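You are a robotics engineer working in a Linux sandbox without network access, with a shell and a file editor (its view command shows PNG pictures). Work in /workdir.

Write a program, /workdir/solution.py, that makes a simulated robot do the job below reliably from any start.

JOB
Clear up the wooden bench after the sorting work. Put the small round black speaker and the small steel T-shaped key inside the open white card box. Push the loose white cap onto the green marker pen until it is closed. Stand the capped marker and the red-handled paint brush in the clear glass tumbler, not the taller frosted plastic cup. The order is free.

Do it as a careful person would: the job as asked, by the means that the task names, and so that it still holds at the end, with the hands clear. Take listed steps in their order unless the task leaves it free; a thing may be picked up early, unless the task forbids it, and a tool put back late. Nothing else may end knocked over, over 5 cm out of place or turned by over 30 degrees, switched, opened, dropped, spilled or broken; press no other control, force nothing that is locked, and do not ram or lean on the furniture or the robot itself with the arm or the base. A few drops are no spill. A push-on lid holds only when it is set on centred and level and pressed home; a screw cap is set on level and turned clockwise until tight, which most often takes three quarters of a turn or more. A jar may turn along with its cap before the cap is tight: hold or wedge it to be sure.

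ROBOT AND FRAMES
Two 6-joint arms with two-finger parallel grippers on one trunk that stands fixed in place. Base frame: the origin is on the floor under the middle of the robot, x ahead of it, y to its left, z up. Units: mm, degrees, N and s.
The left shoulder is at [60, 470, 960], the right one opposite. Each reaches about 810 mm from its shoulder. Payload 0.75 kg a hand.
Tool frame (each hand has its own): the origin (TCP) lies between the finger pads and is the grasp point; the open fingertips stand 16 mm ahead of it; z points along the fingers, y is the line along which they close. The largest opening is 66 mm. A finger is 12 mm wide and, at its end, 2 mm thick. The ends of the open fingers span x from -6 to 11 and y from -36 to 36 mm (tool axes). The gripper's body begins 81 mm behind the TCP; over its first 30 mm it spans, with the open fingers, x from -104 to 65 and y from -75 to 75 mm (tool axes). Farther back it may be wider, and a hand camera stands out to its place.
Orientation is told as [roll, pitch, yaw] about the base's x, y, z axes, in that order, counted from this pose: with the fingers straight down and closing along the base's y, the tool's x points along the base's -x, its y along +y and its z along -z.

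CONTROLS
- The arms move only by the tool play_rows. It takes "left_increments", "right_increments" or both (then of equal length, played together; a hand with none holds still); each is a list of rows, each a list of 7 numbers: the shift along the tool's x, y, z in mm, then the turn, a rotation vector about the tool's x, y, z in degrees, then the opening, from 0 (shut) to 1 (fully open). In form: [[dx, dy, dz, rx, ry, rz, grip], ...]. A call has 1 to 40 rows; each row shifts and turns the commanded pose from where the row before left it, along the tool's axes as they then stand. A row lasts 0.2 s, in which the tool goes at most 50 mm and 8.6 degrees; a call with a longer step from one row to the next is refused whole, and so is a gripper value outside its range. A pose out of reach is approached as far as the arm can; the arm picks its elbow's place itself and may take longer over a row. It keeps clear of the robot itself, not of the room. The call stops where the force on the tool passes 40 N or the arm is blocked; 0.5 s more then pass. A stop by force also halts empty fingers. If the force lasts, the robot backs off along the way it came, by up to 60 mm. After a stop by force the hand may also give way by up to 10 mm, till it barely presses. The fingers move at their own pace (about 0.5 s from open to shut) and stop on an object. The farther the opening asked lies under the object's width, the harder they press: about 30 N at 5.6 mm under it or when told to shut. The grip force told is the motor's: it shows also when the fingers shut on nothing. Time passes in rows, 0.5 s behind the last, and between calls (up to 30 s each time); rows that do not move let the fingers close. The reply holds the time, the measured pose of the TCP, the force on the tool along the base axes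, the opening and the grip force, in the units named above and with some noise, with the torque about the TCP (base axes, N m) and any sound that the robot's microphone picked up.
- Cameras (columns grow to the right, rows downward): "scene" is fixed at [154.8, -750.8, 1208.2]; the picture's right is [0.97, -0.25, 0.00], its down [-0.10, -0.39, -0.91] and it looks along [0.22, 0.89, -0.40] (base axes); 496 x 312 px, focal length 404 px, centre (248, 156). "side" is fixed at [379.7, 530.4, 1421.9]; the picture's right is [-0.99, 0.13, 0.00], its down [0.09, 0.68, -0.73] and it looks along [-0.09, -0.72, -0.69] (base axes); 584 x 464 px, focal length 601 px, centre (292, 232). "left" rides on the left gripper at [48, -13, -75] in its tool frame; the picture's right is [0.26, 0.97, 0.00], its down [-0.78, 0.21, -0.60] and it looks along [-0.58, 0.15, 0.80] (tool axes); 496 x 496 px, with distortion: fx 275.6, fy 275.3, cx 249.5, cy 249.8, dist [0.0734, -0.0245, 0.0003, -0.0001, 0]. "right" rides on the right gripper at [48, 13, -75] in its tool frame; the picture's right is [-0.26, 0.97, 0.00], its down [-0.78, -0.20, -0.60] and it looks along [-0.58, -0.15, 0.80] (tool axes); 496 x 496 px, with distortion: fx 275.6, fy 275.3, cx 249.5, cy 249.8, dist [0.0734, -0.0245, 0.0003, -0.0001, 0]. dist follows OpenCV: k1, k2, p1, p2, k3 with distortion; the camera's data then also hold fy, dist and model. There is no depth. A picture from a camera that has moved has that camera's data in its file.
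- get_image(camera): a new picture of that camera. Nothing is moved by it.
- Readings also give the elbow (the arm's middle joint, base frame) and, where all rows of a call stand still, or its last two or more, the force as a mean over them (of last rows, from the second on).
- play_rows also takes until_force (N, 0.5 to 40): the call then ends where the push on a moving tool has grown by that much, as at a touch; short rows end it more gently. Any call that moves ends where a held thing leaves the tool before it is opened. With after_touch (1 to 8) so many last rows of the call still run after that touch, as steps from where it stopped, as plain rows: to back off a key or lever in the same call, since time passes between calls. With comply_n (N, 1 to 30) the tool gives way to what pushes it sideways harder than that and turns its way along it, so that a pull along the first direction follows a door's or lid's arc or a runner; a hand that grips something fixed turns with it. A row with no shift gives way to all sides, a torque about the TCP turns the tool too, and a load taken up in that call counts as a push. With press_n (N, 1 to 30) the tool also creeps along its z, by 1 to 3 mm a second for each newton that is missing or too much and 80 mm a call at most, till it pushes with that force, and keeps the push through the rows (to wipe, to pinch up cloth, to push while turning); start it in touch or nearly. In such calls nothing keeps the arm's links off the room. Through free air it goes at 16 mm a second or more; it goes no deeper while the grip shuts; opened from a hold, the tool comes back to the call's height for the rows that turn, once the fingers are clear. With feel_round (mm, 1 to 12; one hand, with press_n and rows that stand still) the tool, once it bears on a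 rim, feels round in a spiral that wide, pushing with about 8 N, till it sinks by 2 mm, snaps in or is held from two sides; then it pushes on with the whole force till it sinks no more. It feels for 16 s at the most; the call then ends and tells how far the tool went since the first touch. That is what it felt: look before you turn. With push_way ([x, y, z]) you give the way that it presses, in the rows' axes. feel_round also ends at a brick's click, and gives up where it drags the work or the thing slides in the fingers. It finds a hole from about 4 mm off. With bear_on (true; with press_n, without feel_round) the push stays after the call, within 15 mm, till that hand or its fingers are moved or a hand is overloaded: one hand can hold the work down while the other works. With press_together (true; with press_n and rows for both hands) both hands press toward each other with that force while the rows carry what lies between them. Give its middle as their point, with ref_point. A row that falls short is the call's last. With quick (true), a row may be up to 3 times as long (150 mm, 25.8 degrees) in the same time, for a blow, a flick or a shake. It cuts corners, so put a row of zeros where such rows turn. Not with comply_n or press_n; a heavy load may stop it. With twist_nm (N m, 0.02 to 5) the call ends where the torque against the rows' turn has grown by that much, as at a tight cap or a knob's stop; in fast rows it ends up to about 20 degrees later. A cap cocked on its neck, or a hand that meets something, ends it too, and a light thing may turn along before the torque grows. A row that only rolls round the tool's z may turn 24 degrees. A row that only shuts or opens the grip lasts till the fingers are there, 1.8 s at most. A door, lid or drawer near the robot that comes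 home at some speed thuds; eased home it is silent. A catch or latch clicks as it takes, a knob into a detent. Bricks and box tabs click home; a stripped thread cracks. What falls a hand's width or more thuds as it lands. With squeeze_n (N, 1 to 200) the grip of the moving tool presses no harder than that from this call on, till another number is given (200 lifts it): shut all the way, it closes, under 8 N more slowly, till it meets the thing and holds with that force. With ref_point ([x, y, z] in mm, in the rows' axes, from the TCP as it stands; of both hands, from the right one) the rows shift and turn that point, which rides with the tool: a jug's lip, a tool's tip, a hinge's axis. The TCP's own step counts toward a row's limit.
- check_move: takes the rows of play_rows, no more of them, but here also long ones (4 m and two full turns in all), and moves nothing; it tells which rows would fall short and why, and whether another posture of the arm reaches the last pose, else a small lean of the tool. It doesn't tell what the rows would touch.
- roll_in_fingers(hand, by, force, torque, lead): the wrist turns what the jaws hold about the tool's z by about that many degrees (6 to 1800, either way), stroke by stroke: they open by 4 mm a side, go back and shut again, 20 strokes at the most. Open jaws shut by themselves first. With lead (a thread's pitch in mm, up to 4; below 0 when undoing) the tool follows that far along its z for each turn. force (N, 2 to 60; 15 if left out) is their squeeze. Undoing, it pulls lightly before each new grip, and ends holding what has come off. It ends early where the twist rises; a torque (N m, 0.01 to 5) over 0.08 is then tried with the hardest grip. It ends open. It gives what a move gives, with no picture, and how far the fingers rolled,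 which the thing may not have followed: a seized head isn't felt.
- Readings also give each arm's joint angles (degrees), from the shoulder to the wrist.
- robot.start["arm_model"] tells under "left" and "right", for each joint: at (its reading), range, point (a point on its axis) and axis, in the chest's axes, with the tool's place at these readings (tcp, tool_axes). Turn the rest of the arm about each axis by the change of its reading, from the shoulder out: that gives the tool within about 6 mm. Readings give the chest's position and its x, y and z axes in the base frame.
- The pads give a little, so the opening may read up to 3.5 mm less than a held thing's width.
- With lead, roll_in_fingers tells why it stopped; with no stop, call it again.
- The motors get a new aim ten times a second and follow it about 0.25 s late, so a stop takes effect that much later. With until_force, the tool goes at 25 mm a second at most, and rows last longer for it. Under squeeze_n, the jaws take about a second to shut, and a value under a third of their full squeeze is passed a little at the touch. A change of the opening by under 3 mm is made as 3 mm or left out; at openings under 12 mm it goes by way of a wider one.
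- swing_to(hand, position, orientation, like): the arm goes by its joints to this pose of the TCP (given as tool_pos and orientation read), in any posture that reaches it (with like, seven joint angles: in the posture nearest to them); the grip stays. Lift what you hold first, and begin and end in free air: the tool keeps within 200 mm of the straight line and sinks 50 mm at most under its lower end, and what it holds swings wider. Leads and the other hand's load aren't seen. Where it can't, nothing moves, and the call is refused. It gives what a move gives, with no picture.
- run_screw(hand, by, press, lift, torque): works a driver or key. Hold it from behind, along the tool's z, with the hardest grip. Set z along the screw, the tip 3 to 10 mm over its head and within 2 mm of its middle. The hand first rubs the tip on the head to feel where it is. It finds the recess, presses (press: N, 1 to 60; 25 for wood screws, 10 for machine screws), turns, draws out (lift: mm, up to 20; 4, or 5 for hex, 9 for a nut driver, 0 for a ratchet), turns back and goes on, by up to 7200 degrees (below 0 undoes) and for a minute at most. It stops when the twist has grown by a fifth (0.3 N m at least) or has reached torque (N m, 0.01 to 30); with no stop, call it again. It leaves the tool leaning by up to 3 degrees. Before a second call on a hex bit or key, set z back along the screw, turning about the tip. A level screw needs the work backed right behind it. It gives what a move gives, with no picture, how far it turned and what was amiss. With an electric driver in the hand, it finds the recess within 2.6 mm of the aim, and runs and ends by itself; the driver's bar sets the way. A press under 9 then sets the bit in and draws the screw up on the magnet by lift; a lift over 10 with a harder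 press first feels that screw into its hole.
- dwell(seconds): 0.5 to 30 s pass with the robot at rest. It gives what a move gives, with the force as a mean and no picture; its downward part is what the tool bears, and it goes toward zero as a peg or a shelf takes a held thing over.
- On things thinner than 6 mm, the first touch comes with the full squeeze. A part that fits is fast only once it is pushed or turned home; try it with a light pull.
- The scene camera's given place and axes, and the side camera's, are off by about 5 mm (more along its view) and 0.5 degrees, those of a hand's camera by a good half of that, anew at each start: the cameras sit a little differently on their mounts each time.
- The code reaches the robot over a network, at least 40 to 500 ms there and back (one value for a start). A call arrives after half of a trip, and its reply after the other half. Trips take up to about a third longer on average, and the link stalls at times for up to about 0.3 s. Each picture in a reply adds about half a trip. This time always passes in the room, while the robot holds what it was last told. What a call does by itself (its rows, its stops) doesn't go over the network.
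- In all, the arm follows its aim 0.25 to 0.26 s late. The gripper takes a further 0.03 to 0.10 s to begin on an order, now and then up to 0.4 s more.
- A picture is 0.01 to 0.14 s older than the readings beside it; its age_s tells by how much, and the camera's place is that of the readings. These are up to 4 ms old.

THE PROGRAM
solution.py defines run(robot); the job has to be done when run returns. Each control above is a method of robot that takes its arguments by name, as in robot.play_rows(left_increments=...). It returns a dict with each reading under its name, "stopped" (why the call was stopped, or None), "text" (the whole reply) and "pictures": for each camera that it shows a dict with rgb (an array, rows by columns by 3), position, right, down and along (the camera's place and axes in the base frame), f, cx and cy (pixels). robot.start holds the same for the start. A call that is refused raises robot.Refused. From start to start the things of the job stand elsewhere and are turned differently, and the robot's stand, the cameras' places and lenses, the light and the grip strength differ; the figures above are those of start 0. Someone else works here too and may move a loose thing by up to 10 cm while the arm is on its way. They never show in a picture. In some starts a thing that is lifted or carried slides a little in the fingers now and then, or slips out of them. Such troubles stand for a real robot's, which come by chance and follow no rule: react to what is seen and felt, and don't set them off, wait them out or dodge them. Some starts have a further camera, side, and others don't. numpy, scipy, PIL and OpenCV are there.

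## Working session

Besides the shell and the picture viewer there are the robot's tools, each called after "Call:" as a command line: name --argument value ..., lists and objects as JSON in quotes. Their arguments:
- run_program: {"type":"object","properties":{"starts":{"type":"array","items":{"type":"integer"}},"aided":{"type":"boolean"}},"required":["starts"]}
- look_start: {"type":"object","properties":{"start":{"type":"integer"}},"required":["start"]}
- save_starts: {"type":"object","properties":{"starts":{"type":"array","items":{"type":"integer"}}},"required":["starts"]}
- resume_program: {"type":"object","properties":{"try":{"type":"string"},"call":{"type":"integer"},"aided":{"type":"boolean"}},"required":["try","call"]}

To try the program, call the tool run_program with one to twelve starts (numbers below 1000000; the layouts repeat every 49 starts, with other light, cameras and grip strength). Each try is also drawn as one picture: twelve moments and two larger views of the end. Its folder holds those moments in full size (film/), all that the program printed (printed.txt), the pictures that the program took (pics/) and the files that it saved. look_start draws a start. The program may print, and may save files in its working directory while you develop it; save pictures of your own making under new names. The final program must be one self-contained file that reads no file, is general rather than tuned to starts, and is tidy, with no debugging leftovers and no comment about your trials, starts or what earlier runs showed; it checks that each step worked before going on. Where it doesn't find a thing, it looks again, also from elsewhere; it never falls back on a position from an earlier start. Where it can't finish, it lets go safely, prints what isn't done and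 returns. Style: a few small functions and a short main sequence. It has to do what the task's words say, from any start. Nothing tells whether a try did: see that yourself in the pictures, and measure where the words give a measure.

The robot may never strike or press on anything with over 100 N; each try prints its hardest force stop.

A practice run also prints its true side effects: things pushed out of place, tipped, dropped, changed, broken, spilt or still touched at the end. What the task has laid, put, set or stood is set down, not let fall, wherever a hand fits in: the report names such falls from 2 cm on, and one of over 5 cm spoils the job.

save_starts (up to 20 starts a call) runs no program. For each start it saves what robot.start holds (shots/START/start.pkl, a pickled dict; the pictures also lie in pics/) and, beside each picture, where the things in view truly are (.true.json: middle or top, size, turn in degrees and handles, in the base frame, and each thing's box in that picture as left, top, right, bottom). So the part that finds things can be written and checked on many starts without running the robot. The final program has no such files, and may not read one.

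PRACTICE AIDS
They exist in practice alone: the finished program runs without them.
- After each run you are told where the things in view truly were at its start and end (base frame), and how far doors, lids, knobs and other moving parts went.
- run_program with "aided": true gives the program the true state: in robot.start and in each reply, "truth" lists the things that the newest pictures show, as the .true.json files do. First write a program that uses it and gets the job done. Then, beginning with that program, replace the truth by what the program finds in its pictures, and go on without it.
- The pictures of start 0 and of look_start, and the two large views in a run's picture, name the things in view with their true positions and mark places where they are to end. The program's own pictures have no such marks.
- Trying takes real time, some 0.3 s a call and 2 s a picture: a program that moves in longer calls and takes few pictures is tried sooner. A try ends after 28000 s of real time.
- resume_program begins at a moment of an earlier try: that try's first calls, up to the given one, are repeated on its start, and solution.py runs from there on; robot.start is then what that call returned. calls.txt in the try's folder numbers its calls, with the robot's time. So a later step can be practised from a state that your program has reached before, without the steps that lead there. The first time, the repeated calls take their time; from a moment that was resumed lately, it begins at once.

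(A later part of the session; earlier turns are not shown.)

```bash
cd /workdir && cat src/a_kin.py src/b_arm.py src/c_view.py
```

```text
import contextlib
import itertools

import cv2
import numpy as np
from scipy import ndimage, optimize, sparse
from scipy.spatial import cKDTree
from scipy.spatial.distance import cdist
from scipy.spatial.transform import Rotation

X, Y, Z = np.eye(3)
UPRIGHT = np.eye(4)
RANDOM = np.random.default_rng(0)


class Trouble(Exception):
    """A step did not work out."""


# ---------------------------------------------------------------- poses (4 x 4, mm, degrees)

def pose(place=(0, 0, 0), axes=np.eye(3)):
    out = UPRIGHT.copy()
    out[:3, :3], out[:3, 3] = axes, place
    return out


def shift(*place):
    return pose(np.ravel(place))


def turn(axis, degrees=1.0):
    return pose(axes=cv2.Rodrigues(np.radians(np.multiply(axis, degrees), dtype=float))[0])


def rotvec(frame):
    return Rotation.from_matrix(frame[:3, :3]).as_rotvec(degrees=True)


def inv(frame):
    return pose(-frame[:3, :3].T @ frame[:3, 3], frame[:3, :3].T)


def apply(frame, points):
    return np.asarray(points, float) @ frame[:3, :3].T + frame[:3, 3]


def unit(vector):
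    return vector / (np.linalg.norm(vector, axis=-1, keepdims=True) + 1e-12)


def gap(a, b):
    """Distance and angle between two poses."""
    cosine = np.clip((np.sum(a[:3, :3] * b[:3, :3]) - 1) / 2, -1, 1)
    return np.linalg.norm(a[:3, 3] - b[:3, 3]), np.degrees(np.arccos(cosine))


def heading_of(frame):
    """Where the frame's z points, as seen from above."""
    return np.degrees(np.arctan2(frame[1, 2], frame[0, 2]))


def lean(degrees):
    """A turn by so many degrees about a level axis drawn at random."""
    return turn(turn(Z, RANDOM.uniform(0, 360))[:3, 0], degrees)


# ---------------------------------------------------------------- arm kinematics and shape

UPPER_ARM, FOREARM, WRIST_TO_TCP = np.array([59.55, 0, 300]), 300.0, 199.7
JOINT_LOW = np.array([-120, -98, 30, -150, 15, -165])
JOINT_HIGH = np.array([120, 66, 165, 150, 118, 165])
JOINT_SPINS = np.array([np.pad(np.cross(np.eye(3), axis), (0, 1)) for axis in (Z, Y, Y, X, Y, X)])
TO_ELBOW, TO_WRIST = shift(UPPER_ARM) @ turn(Y, -90), shift(FOREARM * X)
TO_TOOL = shift(WRIST_TO_TCP * X) @ turn(Y, 90)
FINGERS_DOWN = turn(Y, 180)
FULL_OPENING = 66.0
CAMERA_PLACE = np.array([48, 0, -75])


def links(q):
    """The elbow's, the wrist's and the tool's frame at these joint angles, from the shoulder."""
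    angles = np.radians(q)[:, None, None]
    joints = np.eye(4) + np.sin(angles) * JOINT_SPINS + (1 - np.cos(angles)) * JOINT_SPINS @ JOINT_SPINS
    elbow = joints[0] @ joints[1] @ TO_ELBOW @ joints[2]
    wrist = elbow @ TO_WRIST @ joints[3] @ joints[4]
    return elbow, wrist, wrist @ joints[5] @ TO_TOOL


def joints_for(tool):
    """The elbow-up joint angles that give this tool pose, or None out of reach."""
    wrist = tool[:3, 3] - WRIST_TO_TCP * tool[:3, 2]
    span, upper = np.linalg.norm(wrist), np.linalg.norm(UPPER_ARM)
    if not 50 < span < upper + FOREARM:
        return None
    crank = np.arctan2(UPPER_ARM[0], UPPER_ARM[2])
    lift = np.arccos((upper ** 2 + span ** 2 - FOREARM ** 2) / (2 * upper * span))
    bend = np.arccos((span ** 2 - upper ** 2 - FOREARM ** 2) / (2 * upper * FOREARM))
    q = np.degrees([np.arctan2(wrist[1], wrist[0]),
                    np.arccos(wrist[2] / span) - lift - crank, bend + crank])
    m = (turn(Z, q[0]) @ turn(Y, q[1] + q[2] - 90)).T @ tool @ turn(Y, -90)
    return np.r_[q, np.degrees([np.arctan2(m[1, 0], -m[2, 0]), np.arccos(np.clip(m[0, 0], -1, 1)),
                                np.arctan2(m[0, 1], m[0, 2])])]


def finger_size(z):
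    """A finger's half width and its thickness at that place along the tool."""
    return np.interp(z, [-60, -50, 0, 16], [18, 28, 10, 5.5]), np.interp(z, [-55, -40, -15, 16], [29, 26, 16, 2])


FINGER_BALLS = np.array([[x * (half - thick / 2), y * thick / 2, z, thick / 2]  # x, y, z, radius; shut
                         for z in (14.8, 12, 8, 3, -3, -10, -19, -30, -42, -55, -67)
                         for half, thick in [finger_size(z)] for x in (-1, 0, 1) for y in (-1, 1)])
FINGER_EDGES = np.array([[x * half, y * thick, z] for z in range(16, -60, -2)
                         for half, thick in [finger_size(z)] for x in (-1, 1) for y in (-1, 1)])
PALM_BALLS = np.array([[x, y, -90, 18] for x in (-14, 6) for y in np.linspace(-60, 60, 7)]
                      + [[48, y, -88, 20] for y in (-18, 0, 18)]
                      + [[-80, y, z, 30] for y in (-10, 10) for z in (-108, -130)]
                      + [[0, 0, z, 42] for z in (-125, -160, -200)])
TRUNK_BALLS = np.array([[150, y, 805, 45] for y in range(-600, 601, 40)]
                       + [[60, y, z, 80] for y in (-470, 470) for z in (870, 950)])


def fingers(opening):
    return FINGER_BALLS + np.sign(FINGER_BALLS) * [0, opening / 2, 0, 0]


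def moved(frame, balls):
    return np.column_stack([apply(frame, balls[:, :3]), balls[:, 3]])


def between(balls, others):
    return (cdist(balls[:, :3], others[:, :3]) - balls[:, 3:] - others[:, 3]).min()


# ---------------------------------------------------------------- moving an arm

USUAL_BENCH_HEIGHT = 750


def friction_band(q):
    """How many degrees each joint trails its aim; the shoulder's friction grows with its load."""
    reach = np.linalg.norm(links(q)[1][:2, 3])
    return np.array([0.06, max(0.4, 0.9 + 0.0032 * (reach - 450)), 0.35, 0.06, 0.2, 0.15])


def eased(count):
    return (1 - np.cos(np.pi * np.arange(1, count + 1) / count)) / 2


class Arm:
    """One arm. Its poses are in the bench's frame and have the calibrated errors added.

    errors: the six joints' zeros, the camera's shift and turn, the shoulder's shift and tilt.
    """

    def __init__(self, robot, name):
        self.robot, self.name = robot, name
        self.shoulder = np.add(robot.start["chest position"], robot.start["arm_model"][name]["point"][1])
        self.stand = shift(0, 0, -USUAL_BENCH_HEIGHT)
        self.set_errors(np.zeros(17))
        self.lead = np.zeros(6)
        self.opening = FULL_OPENING
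        self.load = self.other = None
        self.heard = ""
        self.read(robot.start)

    def base_for(self, errors):
        return self.stand @ shift(self.shoulder + errors[12:15]) @ turn([*errors[15:], 0])

    def set_errors(self, errors):
        self.errors, self.base = errors, self.base_for(errors)

    def read(self, reply):
        spin = Rotation.from_euler("xyz", reply[self.name + "_orientation"], degrees=True)
        q = joints_for(pose(reply[self.name + "_tool_pos"] - self.shoulder, spin.as_matrix()) @ FINGERS_DOWN)
        if q is not None:
            self.read_q = q
        self.width = reply[self.name + "_width"]
        self.force = np.array(reply[self.name + "_wrist_force"])
        self.reply = reply
        self.heard += str(reply.get("heard", ""))

    @property
    def held_at(self):
        return self.tool @ self.load.hold

    def check_load(self):
        if self.load and self.opening == 0 and self.width < 1.5:
            raise Trouble(f"the {self.unload().name} slipped out of the {self.name} hand")

    def unload(self):
        thing = self.load
        thing.last_pose, self.load = self.held_at, None
        return thing

    @property
    def q(self):
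        return self.read_q + self.errors[:6]

    @property
    def tool(self):
        return self.tool_at(self.q)

    def tool_at(self, q):
        return self.base @ links(q)[2]

    def solve(self, tool):
        q = joints_for(inv(self.base) @ tool)
        return q if q is not None and (q > JOINT_LOW).all() and (q < JOINT_HIGH).all() else None

    def balls(self, q, opening):
        """Balls that fill the fingers, the palm and the forearm."""
        elbow, wrist, tool = self.base @ links(q)
        forearm = np.linspace([*wrist[:3, 3], 35], [*elbow[:3, 3], 45], 7)
        return np.vstack([moved(tool, fingers(opening)), moved(tool, PALM_BALLS), forearm])

    def upper_balls(self, q):
        return np.linspace([*self.base[:3, 3], 55], [*(self.base @ links(q)[0])[:3, 3], 50], 6)

    def as_obstacle(self):
        """Balls that fill this arm as it stands, and the trunk."""
        return np.vstack([self.balls(self.q, self.width), self.upper_balls(self.q),
                          moved(self.stand, TRUNK_BALLS)])

    def line(self, start, goal, speed):
        """Joint angles along a straight move at about speed mm a row, or None out of reach."""
        length, angle = gap(start, goal)
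        spin = rotvec(inv(start) @ goal)
        path = [joints_for(inv(self.base) @ shift(s * (goal - start)[:3, 3]) @ start @ turn(spin, s))
                for s in eased(int(1.6 * max(length / speed, angle / 5)) + 1)]
        return None if any(q is None for q in path) else path

    def arc(self, start, goal):
        """Joint angles along a move by the joints."""
        tools = [links(q)[2] for q in np.linspace(start, goal, 5)]
        length, angle = 4 * np.max([gap(a, b) for a, b in zip(tools, tools[1:])], axis=0)
        return [start + s * (goal - start) for s in eased(int(1.6 * max(length / 32, angle / 6.5)) + 1)]

    def aims_for(self, path):
        """The aims that take the joints along this path, each led by its friction."""
        stops = np.vstack([self.read_q, np.array(path) - self.errors[:6]])
        aims, lead, band = [self.read_q + self.lead], self.lead, friction_band(path[-1])
        for before, after in zip(stops, stops[1:]):
            lead = np.where(np.abs(after - before) > 0.02, np.sign(after - before) * band, lead)
            aims.append(after + lead)
        return aims + aims[-1:], lead, stops[-2]

    def follow(self, path, other_path=None):
        """Runs along joint angles, the other arm too if it has a path; tells why it stopped."""
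        plans = {arm: arm.aims_for(way) for arm, way in ((self, path), (self.other, other_path)) if way}
        stopped = steer({arm: plan[0] for arm, plan in plans.items()})
        for arm, (aims, lead, last_but_one) in plans.items():
            dragged, band = (arm.read_q - last_but_one) * np.sign(lead) > 0.03, friction_band(aims[-1])
            arm.lead = np.where(dragged, lead, np.clip(aims[-1] - arm.read_q, -band, band)) * (not stopped)
        return stopped

    def glide(self, goal, speed):
        """Moves the tool straight to the goal."""
        path = self.line(self.tool, goal, speed)
        stopped = self.follow(path) if path else "out of reach"
        if stopped:
            raise Trouble(f"the {self.name} hand was stopped: {stopped}")

    def settle(self, goal, tolerance=0.7):
        """Takes up what a move has left over."""
        for _ in range(4):
            off, angle = gap(self.tool, goal)
            q = joints_for(inv(self.base) @ goal)
            if q is None or (off < tolerance and angle < tolerance):
                break
            self.follow([q])

    def grip(self, opening):
        self.opening = float(np.clip(opening, 0, FULL_OPENING))
        return steer({self: [self.q] * 6})


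def steer(aims):
    """Plays the rows that take each arm's aim through its joint angles; tells why they stopped."""
    rows = {}
    for arm, stops in aims.items():
        tools = [links(q)[2] for q in stops]
        steps = [inv(a) @ b for a, b in zip(tools, tools[1:])]
        rows[arm.name + "_increments"] = [np.r_[step[:3, 3], rotvec(step), min(arm.opening / FULL_OPENING, 1)].tolist()
                                          for step in steps]
    for first in range(0, len(steps), 40):
        try:
            reply = arm.robot.play_rows(**{name: some[first:first + 40] for name, some in rows.items()})
        except arm.robot.Refused as refusal:
            raise Trouble(f"a move was refused: {refusal}") from None
        arm.read(reply)
        arm.other.read(reply)
        arm.check_load()
        arm.other.check_load()
        if reply["stopped"]:
            return reply["stopped"]


# ---------------------------------------------------------------- pictures and self-calibration

TONE_AXES = np.float32([[1 / 3, 1 / 3, 1 / 3], [1, -1, 0], [0, -1, 1]]).T  # light, red, blue
CALIBRATION_SPREAD = np.array([1, 1, 1, 3, 3, 3, 3, 3, 3, 0.25, 0.25, 0.25, 2, 2, 2, 0.2, 0.2])


class View:
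    """A hand camera's picture, placed by its arm's present calibration."""

    def __init__(self, arm, picture):
        self.arm, self.read_q = arm, arm.read_q
        self.rgb = np.ascontiguousarray(picture["rgb"])
        self.tones = cv2.GaussianBlur(np.log(self.rgb + np.float32(12)) @ TONE_AXES, (0, 0), 0.7)
        axes = np.column_stack([picture["right"], picture["down"], picture["along"]])
        read = pose(picture["position"] - arm.shoulder, Rotation.from_matrix(axes).as_matrix())
        self.mount = inv(links(self.read_q)[2]) @ read
        self.focal = np.array([picture["f"], picture.get("fy", picture["f"])])
        self.centre = np.array([picture["cx"], picture["cy"]])
        self.dist = np.array(picture.get("dist", np.zeros(5)), float)
        self.place()
        own = fingers(arm.width + 1)
        own[:, 1] -= 0.06 * np.sign(own[:, 1]) * np.minimum(own[:, 2], 0)
        balls = np.vstack([moved(arm.tool, own), arm.other.as_obstacle()])
        self.balls = moved(inv(self.camera), balls)
        self.free = self.free_pixels()

    def camera_for(self, errors):
        tool = self.arm.base_for(errors) @ links(self.read_q + errors[:6])[2]
        return tool @ shift(errors[6:9]) @ self.mount @ turn(errors[9:12])

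    def place(self):
        self.camera = self.camera_for(self.arm.errors)
        self.eye = self.camera[:3, 3]

    def free_pixels(self):
        """A mask of the pixels that show nothing of the robot."""
        size = self.rgb.shape[1::-1]
        grid = np.stack(np.meshgrid(*(np.arange(0.5, n, 2) for n in size)), -1)
        rays = unit(np.c_[self.undistort(grid), np.ones(grid.size // 2)])
        centres, radii = self.balls[:, :3], 1.15 * self.balls[:, 3:] + 1.5
        cones = centres / np.sqrt(np.maximum((centres ** 2).sum(1, keepdims=True) - radii ** 2, 1))
        clear = (np.float32(rays) @ np.float32(cones.T)).max(1) < 1
        return cv2.resize(clear.reshape(grid.shape[:2]).astype(np.uint8), size)

    def shows(self, points):
        """Whether each point is in the picture with nothing of the robot in front of it."""
        local = apply(inv(self.camera), points)
        centres, radii = self.balls[:, :3], self.balls[:, 3]
        along = unit(local) @ centres.T
        last = np.clip(along, 0, np.linalg.norm(local, axis=1, keepdims=True) - 3)
        hidden = ((centres ** 2).sum(1) - 2 * last * along + last ** 2 < radii ** 2).any(1)
        pixels = self.project(points)
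        return ~hidden & ((pixels > 3) & (pixels < np.subtract(self.rgb.shape[1::-1], 4))).all(1)

    def project(self, points):
        """Pixels of these points; far outside the picture for those out of view."""
        local = apply(inv(self.camera), points)
        flat = local[..., :2] / np.maximum(local[..., 2:], 1e-3)
        r2 = np.minimum((flat ** 2).sum(-1, keepdims=True), 2.5)
        pixels = flat * (1 + self.dist[0] * r2 + self.dist[1] * r2 ** 2) * self.focal + self.centre
        return np.clip(pixels, -2000, 2500)

    def sample(self, pixels):
        """The tones at these rows of pixels, and whether each is free."""
        pixels = pixels.astype(np.float32)
        return (cv2.remap(self.tones, pixels, None, cv2.INTER_LINEAR, borderMode=cv2.BORDER_REPLICATE),
                cv2.remap(self.free, pixels, None, cv2.INTER_NEAREST) > 0)

    def undistort(self, pixels):
        flat = (np.reshape(pixels, (-1, 1, 2)) - self.centre) / self.focal
        return cv2.undistortPoints(flat, np.eye(3), self.dist).reshape(-1, 2)


def features(view):
    grey = cv2.GaussianBlur(cv2.cvtColor(view.rgb, cv2.COLOR_RGB2GRAY), (0, 0), 0.7)
    mask = cv2.erode(view.free, np.ones((9, 9)))
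    sift = cv2.SIFT_create(1200, contrastThreshold=0.012, enable_precise_upscale=True)
    points, marks = sift.detectAndCompute(grey, mask)
    if len(points) < 10:
        return np.zeros((2, 2)), np.zeros((2, 128), np.float32)
    return view.undistort([p.pt for p in points]), np.sqrt(marks / marks.sum(1, keepdims=True))


def matches(first, second):
    """Index pairs of the features that two pictures share."""
    apart = 1 - first[1] @ second[1].T
    best, two = apart.argmin(1), np.partition(apart, 1, axis=1)
    mutual = apart.argmin(0)[best] == np.arange(len(best))
    found = np.nonzero(mutual & (two[:, 0] < 0.55 * two[:, 1]))[0]
    if len(found) >= 12:
        _, fits = cv2.findEssentialMat(first[0][found], second[0][best[found]], np.eye(3),
                                       cv2.RANSAC, 0.99, 0.005, 200)
        if fits is not None and fits.sum() >= 12:
            return np.column_stack([found, best[found]])[fits[:, 0] > 0]
    return np.zeros((0, 2), int)


def sightings(views):
    """For each sighting of a landmark in three or more views: view, landmark, image point."""
    found = [features(view) for view in views]
    first = np.cumsum([0] + [len(f[0]) for f in found])
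    pairs = np.vstack([matches(found[i], found[j]) + first[[i, j]]
                       for i, j in itertools.combinations(range(len(views)), 2)])
    graph = sparse.coo_matrix((np.ones(len(pairs)), pairs.T), shape=(first[-1],) * 2)
    mark = sparse.csgraph.connected_components(graph, directed=False)[1]
    seen_in = np.repeat(np.arange(len(views)), np.diff(first))
    distinct = np.bincount(np.unique(np.column_stack([mark, seen_in]), axis=0)[:, 0])
    keep = ((distinct >= 3) & (distinct == np.bincount(mark)))[mark]
    if keep.sum() < 200:
        raise Trouble("the hand cameras see too little to calibrate the arms")
    points = np.vstack([f[0] for f in found])
    return seen_in[keep], np.unique(mark[keep], return_inverse=True)[1], points[keep]


def summed(index, values):
    out = np.zeros((index.max() + 1,) + values.shape[1:])
    np.add.at(out, index, values)
    return out


def triangulate(cameras, mark, flat):
    rays = unit(np.einsum("nij,nj->ni", cameras[:, :3, :3], np.c_[flat, np.ones(len(flat))]))
    across = 1.001 * np.eye(3) - rays[:, :, None] * rays[:, None]
    aim = across @ (cameras[:, :3, 3] + 400 * rays)[..., None]
    return np.linalg.solve(summed(mark, across), summed(mark, aim))[..., 0]


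def camera_motion(view, arms):
    """How the camera shifts and turns (own axes; mm, rad) with each calibration value."""
    out = np.zeros((6, len(arms), len(CALIBRATION_SPREAD)))
    for k, step in enumerate(np.eye(len(CALIBRATION_SPREAD)) * 0.01):
        change = inv(view.camera) @ view.camera_for(view.arm.errors + step)
        spin = (change - change.T)[[2, 0, 1], [1, 2, 0]] / 2
        out[:, arms.index(view.arm), k] = np.r_[change[:3, 3], spin] / 0.01
    return out.reshape(6, -1)


def adjust(arms, views, seen_in, mark, flat, places, tolerance):
    """One robust Gauss-Newton step on the arms' errors and the landmarks; gives the misfits."""
    cameras = np.array([view.camera for view in views])[seen_in]
    local = np.einsum("nji,nj->ni", cameras[:, :3, :3], places[mark] - cameras[:, :3, 3])
    depth, focal = np.maximum(local[:, 2:], 30), views[0].focal[0]
    miss = (local[:, :2] / depth - flat) * focal
    size = np.where(local[:, 2] > 60, np.linalg.norm(miss, axis=1), 1e3)
    weight = (1 / np.hypot(tolerance, size))[:, None, None]
    by_local = np.concatenate([np.tile(np.eye(2), (len(flat), 1, 1)),
                               -(local[:, :2] / depth)[..., None]], 2) * (focal / depth)[..., None]
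    by_local, miss = by_local * weight, miss[..., None] * weight
    by_place = by_local @ cameras[:, :3, :3].transpose(0, 2, 1)
    by_error = np.concatenate([-by_local, np.cross(by_local, local[:, None])], 2)
    by_error = by_error @ np.array([camera_motion(view, arms) for view in views])[seen_in]
    own = np.linalg.inv(summed(mark, by_place.transpose(0, 2, 1) @ by_place) + np.eye(3) / 150 ** 2)
    shared = summed(mark, by_place.transpose(0, 2, 1) @ by_error)
    pull = summed(mark, by_place.transpose(0, 2, 1) @ miss)
    errors = np.concatenate([arm.errors for arm in arms])
    prior = np.tile(4 / CALIBRATION_SPREAD ** 2, len(arms))
    by_error, tied = by_error.reshape(-1, len(errors)), (own @ shared).reshape(-1, len(errors))
    normal = by_error.T @ by_error + np.diag(prior) - tied.T @ shared.reshape(tied.shape)
    step = -np.linalg.solve(normal, by_error.T @ miss.ravel() + prior * errors - tied.T @ pull.ravel())
    places -= (own @ (pull + (shared @ step)[..., None]))[..., 0]
    for arm, value in zip(arms, (errors + step).reshape(len(arms), -1)):
        arm.set_errors(value)
    for view in views:
        view.place()
    return size


def calibrate(arms, views):
    """Finds the joints' zero errors and the cameras' seats; gives the well-seen landmarks."""
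    seen_in, mark, flat = sightings(views)
    for tolerances in ([30, 30, 15, 8, 4], [4, 2, 2, 1, 1, 0.7, 0.7, 0.7]):
        places = triangulate(np.array([view.camera for view in views])[seen_in], mark, flat)
        for tolerance in tolerances:
            misfit = adjust(arms, views, seen_in, mark, flat, places, tolerance)
    if np.median(misfit) > 1.2:
        raise Trouble("the arms' calibration does not fit the pictures")
    rays = unit(places[mark] - np.array([view.eye for view in views])[seen_in])
    count = np.bincount(mark)
    parallax = 1 - np.linalg.norm(summed(mark, rays), axis=1) / count
    return places[(summed(mark, misfit) / count < 1) & (parallax > 0.004)]
```

```bash
cd /workdir && cat src/d_things.py src/e_find.py
```

```text
# ---------------------------------------------------------------- the things' shapes

UPSIDE_DOWN, LYING = turn(X, 180), turn(X, 90)
ROUND = np.array([turn(Z, angle)[:2, 0] for angle in range(0, 360, 18)])
SQUARE = np.array([[1, 1], [-1, 1], [-1, -1], [1, -1]])
BEVELLED = np.array([[1, 0.5], [0.8, 1], [-0.8, 1], [-1, 0.5], [-1, -0.5], [-0.8, -1], [0.8, -1], [1, -0.5]])


class Part:
    """A cone or wedge along z between two half sizes; ink says how its outline shows."""

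    def __init__(self, ink, low, high, size, top_size=None, ring=ROUND):
        self.ink = ink
        self.rings = np.array([np.c_[ring * half, np.full(len(ring), z)]
                               for z, half in ((low, size), (high, top_size or size))])
        self.corners = self.rings.reshape(-1, 3)

    def skin(self):
        """Points about 3 mm apart on the side walls."""
        def fill(a, b):
            return np.linspace(a, b, int(np.linalg.norm(a - b, axis=-1).max() / 3) + 2)
        return fill(*fill(self.rings, np.roll(self.rings, 1, 1)).swapaxes(0, 1)).reshape(-1, 3)


class Thing:
    """A thing's shape and where it is: pose on the bench, or hold in the frame of a hand."""

    def __init__(self, name, parts, rests, turns=360):
        self.name, self.parts, self.turns = name, parts, turns
        self.pose = self.hold = self.last_pose = self.taken_from = None
        self.points = np.vstack([part.skin() for part in parts])
        self.half = np.ptp(self.points, axis=0) / 2
        self.centre = self.points.min(0) + self.half
        self.cells = np.rint(self.half / 2).astype(int) + 16
        empty = np.ones(2 * self.cells + 1, bool)
        empty[self.cell_of(self.points - self.centre)] = False
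        self.distances = 2 * ndimage.distance_transform_edt(empty)
        self.samples = np.vstack([self.points[::len(self.points) // 60 + 1], *(part.corners for part in parts)])
        rests = [rest @ shift(-self.centre) for rest in rests]
        self.rests = [shift(0, 0, -apply(rest, self.points)[:, 2].min()) @ rest for rest in rests]

    @property
    def middle(self):
        return apply(self.pose, self.centre)

    def foot(self, at):
        """The middle of the thing's lowest part in this pose, at the height of its lowest point."""
        points = apply(at, self.points)
        lowest = points[:, 2].min()
        return np.r_[points[points[:, 2] < lowest + 16, :2].mean(0), lowest]

    def cell_of(self, offsets):
        return tuple((np.minimum(np.maximum(offsets / 2, -self.cells), self.cells) + self.cells + 0.5).astype(int).T)

    def distance(self, points):
        """How far each point is from the surface, by a table of 2 mm cells around it."""
        offsets = (points - self.pose[:3, 3]) @ self.pose[:3, :3] - self.centre
        beyond = np.maximum(np.abs(offsets) - self.half, 0)
        return np.maximum(self.distances[self.cell_of(offsets)], np.sqrt(np.einsum("ij,ij->i", beyond, beyond)))

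    def width(self, along):
        return 2 * self.points[np.abs(self.points[:, 2] - along) < 2, 0].max()


class Vessel(Thing):
    """A thing that takes others in, with the height of its floor.

    inner: a square one's half length and half width, a round one's radius at the floor and the rim.
    """

    def __init__(self, name, parts, turns, floor, inner):
        super().__init__(name, parts, [UPRIGHT], turns)
        self.floor, self.rim, self.inner = floor, self.points[:, 2].max(), np.array(inner)

    def room_left(self, points):
        """The least distance of these points, in the vessel's frame, from its walls; below 0 outside."""
        if self.turns:
            return (self.inner - np.abs(points[:, :2])).min()
        return (np.interp(points[:, 2], [self.floor, self.rim], self.inner) - np.hypot(*points.T[:2])).min()

    def holds(self, thing):
        if self.pose is None or thing.pose is None:
            return False
        return self.room_left(thing.foot(inv(self.pose) @ thing.pose)[None]) > -2


def make_things():
    barrel = [Part("green", -53.5, -41.5, 8.5), Part("pale", -41.5, 16, 8.5), Part("green", 16, 30.5, 8.5)]
    stations = [(-84, 1.6), (-74, 6.5), (-60, 9.1), (-44, 9.4), (-18, 6.8), (-3, 8.5), (9, 14.6), (14.6, 14.6)]
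    handle = [Part("red", low, high, (a, 4), (b, 4), SQUARE) for (low, a), (high, b) in zip(stations, stations[1:])]
    return [
        Thing("marker", barrel + [Part("pale", 33.5, 47.5, 5.4, 3.8), Part("green", 47.5, 54.5, 1.8, 0.9)], [LYING]),
        Thing("brush", handle + [Part("pale", 14.6, 47.4, (15.7, 6.5), ring=BEVELLED),
                                 Part("dark", 47.4, 84, (15.7, 5.5), (18.5, 5), BEVELLED)], [LYING]),
        Vessel("box", [Part("pale", 0, 58.4, (56.3, 36.5), ring=SQUARE),
                       Part("light line", 58.3, 58.3, (55.8, 35.6), ring=SQUARE)], 180, 2, (55, 35)),
        Vessel("tumbler", [Part(None, 0, 92, 29, 37), Part("dark line", 92, 92, 39)], 0, 15, (27, 37)),
        Thing("cup", [Part("pale", 0, 126, 41, 29), Part(None, 126, 126.1, 29, 1)], [UPRIGHT], 0),
        Thing("speaker", [Part("dark", 0, 9, 10.5), Part("dark", 9, 12, 11, 20),
                          Part("dark", 12, 15, 20)], [UPRIGHT, UPSIDE_DOWN], 0),
        Thing("cap", [Part("pale", 0, 36, 8.5), Part("hole", 0, 0, 5.5)], [UPRIGHT, LYING]),
        Thing("key", [Part("steel", -30.5, -6.5, 1.7), Part("steel", -6.5, 24, 2.6, ring=SQUARE),
                      Part("dark", 24, 30, (12.4, 2.7), ring=SQUARE)], [LYING]),
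        Thing("capped marker", barrel + [Part("pale", 33.5, 69.5, 8.5)], [LYING])]


# ---------------------------------------------------------------- fitting a shape to pictures

def edge_strength(ink, tones):
    """How much the rows of tones, from inside to outside, look like this ink's edge at each place."""
    inner, outer = np.roll(tones, 3, 1), np.roll(tones, -3, 1)
    if ink.endswith("line"):
        ridge = (tones - (np.roll(inner, 2, 1) + np.roll(outer, -2, 1)) / 2)[..., 0]
        strength = ridge * (2.5 if ink == "light line" else -2.5)
    elif ink == "pale":
        strength = np.linalg.norm((inner - outer) * [1, 2.5, 2.5], axis=-1) - 0.08
    else:
        strength = (inner - outer) @ {"dark": -X, "hole": -X, "steel": [-1.5, -2, 2], "red": Y, "green": -Y}[ink]
    return np.maximum(strength / (np.abs(strength) + 0.25), -0.1)


def outline(thing, at, view):
    """For each part: its ink, points on its visible outline and their normals in the picture."""
    hulls = []
    for part in thing.parts:
        if part.ink:
            corners = apply(at, part.corners)
            pixels = view.project(corners)
            order = cv2.convexHull(pixels.astype(np.float32), returnPoints=False)[:, 0]
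            sides = np.roll(pixels[order], -1, 0) - pixels[order]
            depth = np.linalg.norm(corners.mean(0) - view.eye)
            hulls.append((part.ink, corners[order], pixels[order], sides, depth))
    for ink, corners, pixels, sides, depth in hulls:
        run = np.r_[0, np.cumsum(np.linalg.norm(sides, axis=1))]
        steps = np.interp(np.arange(1, run[-1], max(3, run[-1] / 70)), run, np.arange(len(run)))
        side, share = steps.astype(int), steps[:, None] % 1
        points = corners[side] * (1 - share) + np.roll(corners, -1, 0)[side] * share
        normals = unit(sides[side, ::-1] * [1, -1])
        outside = view.project(points) + 0.7 * normals
        shown = np.ones(len(points), bool)
        for its_ink, _, its_pixels, its_sides, its_depth in hulls:
            if its_pixels is not pixels and "line" not in ink + its_ink and (its_ink == ink or its_depth < depth):
                shown &= ((outside[:, None] - its_pixels) * its_sides[:, ::-1] * [1, -1]).sum(-1).max(1) > 0
        if shown.any():
            yield ink, points[shown], normals[shown]


def edge_evidence(thing, at, views, frame, reach):
    """For each outline point: the edge's strength along its normal, and its run with a change of pose."""
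    rows, runs, inks, total = [], [], [], 1
    offsets = np.arange(-reach - 3, reach + 3.1, 0.5)
    for view in views:
        for ink, points, normals in outline(thing, at, view):
            pixels = view.project(points)
            tones = view.sample(pixels[:, None] + offsets[:, None] * normals[:, None])[0]
            seen = view.shows(points)
            slope = np.stack([((view.project(points + 0.1 * way) - pixels) * normals).sum(1) * 10
                              for way in frame[:3, :3].T], 1)
            rows.append(edge_strength(ink, tones)[seen, 6:-6])
            runs.append(np.c_[slope, np.radians(np.cross(apply(inv(frame), points), slope))][seen])
            inks += [ink] * seen.sum()
            total += len(seen)
    return rows, runs, np.array(inks), len(inks) / total


def fit(thing, guess, views, frame, spread):
    """Shifts and turns the guess, along frame's axes by about spread, onto the edges in the views.

    Gives the pose, and the share of its outline that lies on an edge, for the worst shown ink.
    """
    for scale in (1, 0.3, 0.1):
        reach = int(np.clip(30 * scale, 3, 30))
        rows, runs, inks, seen = edge_evidence(thing, guess, views, frame, reach)
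        if len(inks) < 12 or seen < 0.15:
            return guess, 0.0
        rows, runs, best = np.vstack(rows), np.vstack(runs), np.zeros(6)
        for step in np.outer([1, 0.5, 0.25, 0.1], spread) * scale:
            blur = np.sqrt(np.mean((runs * step) ** 2) * 6) / 2
            smooth = ndimage.gaussian_filter1d(rows, blur + 0.01, axis=1, mode="constant")
            trials = np.vstack([best, best + step * RANDOM.normal(size=(400, 6))])
            places = np.clip(np.rint(2 * (trials @ runs.T + reach)), 0, 4 * reach).astype(int)
            found = smooth[np.arange(len(rows)), places]
            choice = np.argmax(found.mean(1) - 0.003 * ((trials / np.add(spread, 1e-6)) ** 2).sum(1))
            best = trials[choice]
        guess = frame @ shift(best[:3]) @ turn(best[3:]) @ inv(frame) @ guess
    peaks = (rows > 0.22) & (rows >= 0.92 * ndimage.maximum_filter1d(rows, 7, axis=1))
    slack = max(1, round(np.median(np.linalg.norm(runs[:, :3], axis=1))))
    support = ndimage.maximum_filter1d(peaks, 2 * slack + 1, axis=1)[np.arange(len(rows)), places[choice]]
    return guess, min(support[inks == ink].mean() for ink in set(inks) if np.mean(inks == ink) > 0.12)


def fit_on_bench(thing, guess, views, spread):
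    middle = apply(guess, thing.centre)
    return fit(thing, guess, views, shift(middle), [spread, spread, 0, 0, 0, 1.5 * spread])


# ---------------------------------------------------------------- searching the bench

CELL = 2
GRID = np.stack(np.meshgrid(np.arange(-80.0, 440, CELL), np.arange(-500.0, 500, CELL), [0.0],
                            indexing="ij"), -1)[:, :, 0]


class Chart:
    """What some views show of the bench, as seen from straight above."""

    def __init__(self, views, wall):
        self.views, self.wall, self.levels = views, wall, {}

    def tones(self, height):
        """The views' median tones, less the wood's, in a level plane; nan where none sees it."""
        if height not in self.levels:
            layers = [np.full(GRID.shape, np.nan, np.float32)]
            for view in self.views:
                tones, free = view.sample(view.project(GRID + height * Z))
                free &= np.linalg.norm(GRID - view.eye, axis=-1) < 2 * view.eye[2]
                wood = free & (GRID[..., 0] > 0) & (GRID[..., 0] < self.wall)
                if wood.sum() > 500:
                    layers.append(np.where(free[..., None], tones - np.median(tones[wood], 0), np.nan))
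            middle = np.isfinite(layers).sum(0, keepdims=True) // 2
            self.levels[height] = np.take_along_axis(np.sort(layers, 0), middle, 0)[0]
        return self.levels[height]

    def ink(self, ink, height):
        """How much, from 0 to 1, each cell shows this ink on something of that height."""
        if ink.endswith("line") or ink == "steel":
            light = np.nan_to_num(self.tones(height if height > 20 else 5)[..., 0])
            thin = cv2.MORPH_TOPHAT if ink == "light line" else cv2.MORPH_BLACKHAT
            return np.clip(4 * cv2.morphologyEx(light, thin, np.ones((5, 5))), 0, 1)
        amounts = []
        for level in (5, min(height, 58) if height > 20 else 5):
            light, red, blue = np.moveaxis(np.nan_to_num(self.tones(level)), -1, 0)
            amounts.append({"dark": (-light - 0.1) / 0.55, "red": red / 0.7, "green": -red / 0.7,
                            "pale": np.minimum((blue - red) / 0.18, 1.5 + 2 * light)}[ink])
        return np.clip(np.minimum(*amounts), 0, 1)

    def wood(self):
        light, red, blue = np.moveaxis(self.tones(5), -1, 0)
        return (red > -0.09) & (red < 0.25) & (blue > -0.09) & (blue < 0.1) & (light > -0.9)

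    def edges(self):
        """The turn of the wood's strip, and the places of its front and back edge."""
        cells = GRID[self.wood() & (np.abs(GRID[..., 1]) < 350)]
        found = []
        for angle in np.arange(-12, 12, 0.25):
            counts, places = np.histogram(cells @ turn(Z, angle)[:3, 0], np.arange(-121, 480, CELL))
            rise = np.convolve(counts, [1] * 5 + [-1] * 5, "same")
            front = np.argmax(rise * (places[:-1] < 30))
            back = np.argmin(rise * (places[:-1] > self.wall - 40))
            found.append((rise[front] - rise[back], angle, places[front], places[back]))
        return max(found)[1:]

    def candidates(self, thing, rest, count=6):
        """The poses in this rest at which the chart looks most like the thing."""
        height = round(apply(rest, thing.points)[:, 2].max())
        maps = {part.ink: self.ink(part.ink, height) for part in thing.parts if part.ink not in (None, "hole")}
        spins = [turn(Z, angle) @ rest for angle in range(0, max(thing.turns, 1), 10)]
        scores = np.array([[cv2.filter2D(shown, -1, stencil(thing, at, ink)) for ink, shown in maps.items()]
                           for at in spins])
        scores = (scores.mean(1) + scores.min(1)) / 2
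        best = np.where((GRID[..., 0] > -8) & (GRID[..., 0] < self.wall - 5) & (np.abs(GRID[..., 1]) < 440), scores.max(0), 0)
        for _ in range(count):
            cell = np.unravel_index(best.argmax(), best.shape)
            if best[cell] > 0.1:
                yield shift(GRID[cell]) @ spins[scores[:, cell[0], cell[1]].argmax()], best[cell]
            best[np.linalg.norm(GRID - GRID[cell], axis=-1) < 25] = 0


def stencil(thing, at, ink):
    """A filter that answers with 1 to the top view of this ink's parts and to nothing around them."""
    half = int(np.abs(apply(at, thing.points)[:, :2]).max() / CELL) + 5
    inside = np.zeros((2 * half + 1,) * 2, np.uint8)
    for part in thing.parts:
        if part.ink == ink:
            hull = cv2.convexHull((16 * (apply(at, part.corners)[:, 1::-1] / CELL + half)).astype(np.int32))
            if ink.endswith("line"):
                cv2.polylines(inside, [hull], True, 255, 1, cv2.LINE_AA, 4)
            else:
                cv2.fillConvexPoly(inside, hull, 255, cv2.LINE_8, 4)
    around = cv2.dilate(inside, np.ones((9, 9))) - cv2.dilate(inside, np.ones((3, 3)))
    return inside / inside.sum() - 1.5 * around / around.sum()


def best_views(views, thing, at):
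    """The few views that show this pose fully and from nearest."""
    points = apply(at, thing.samples)
    worth = [view.shows(points).mean() ** 3 / np.linalg.norm(view.eye - points[0])
             for view in views]
    return [views[k] for k in np.argsort(worth)[-5:]]
```

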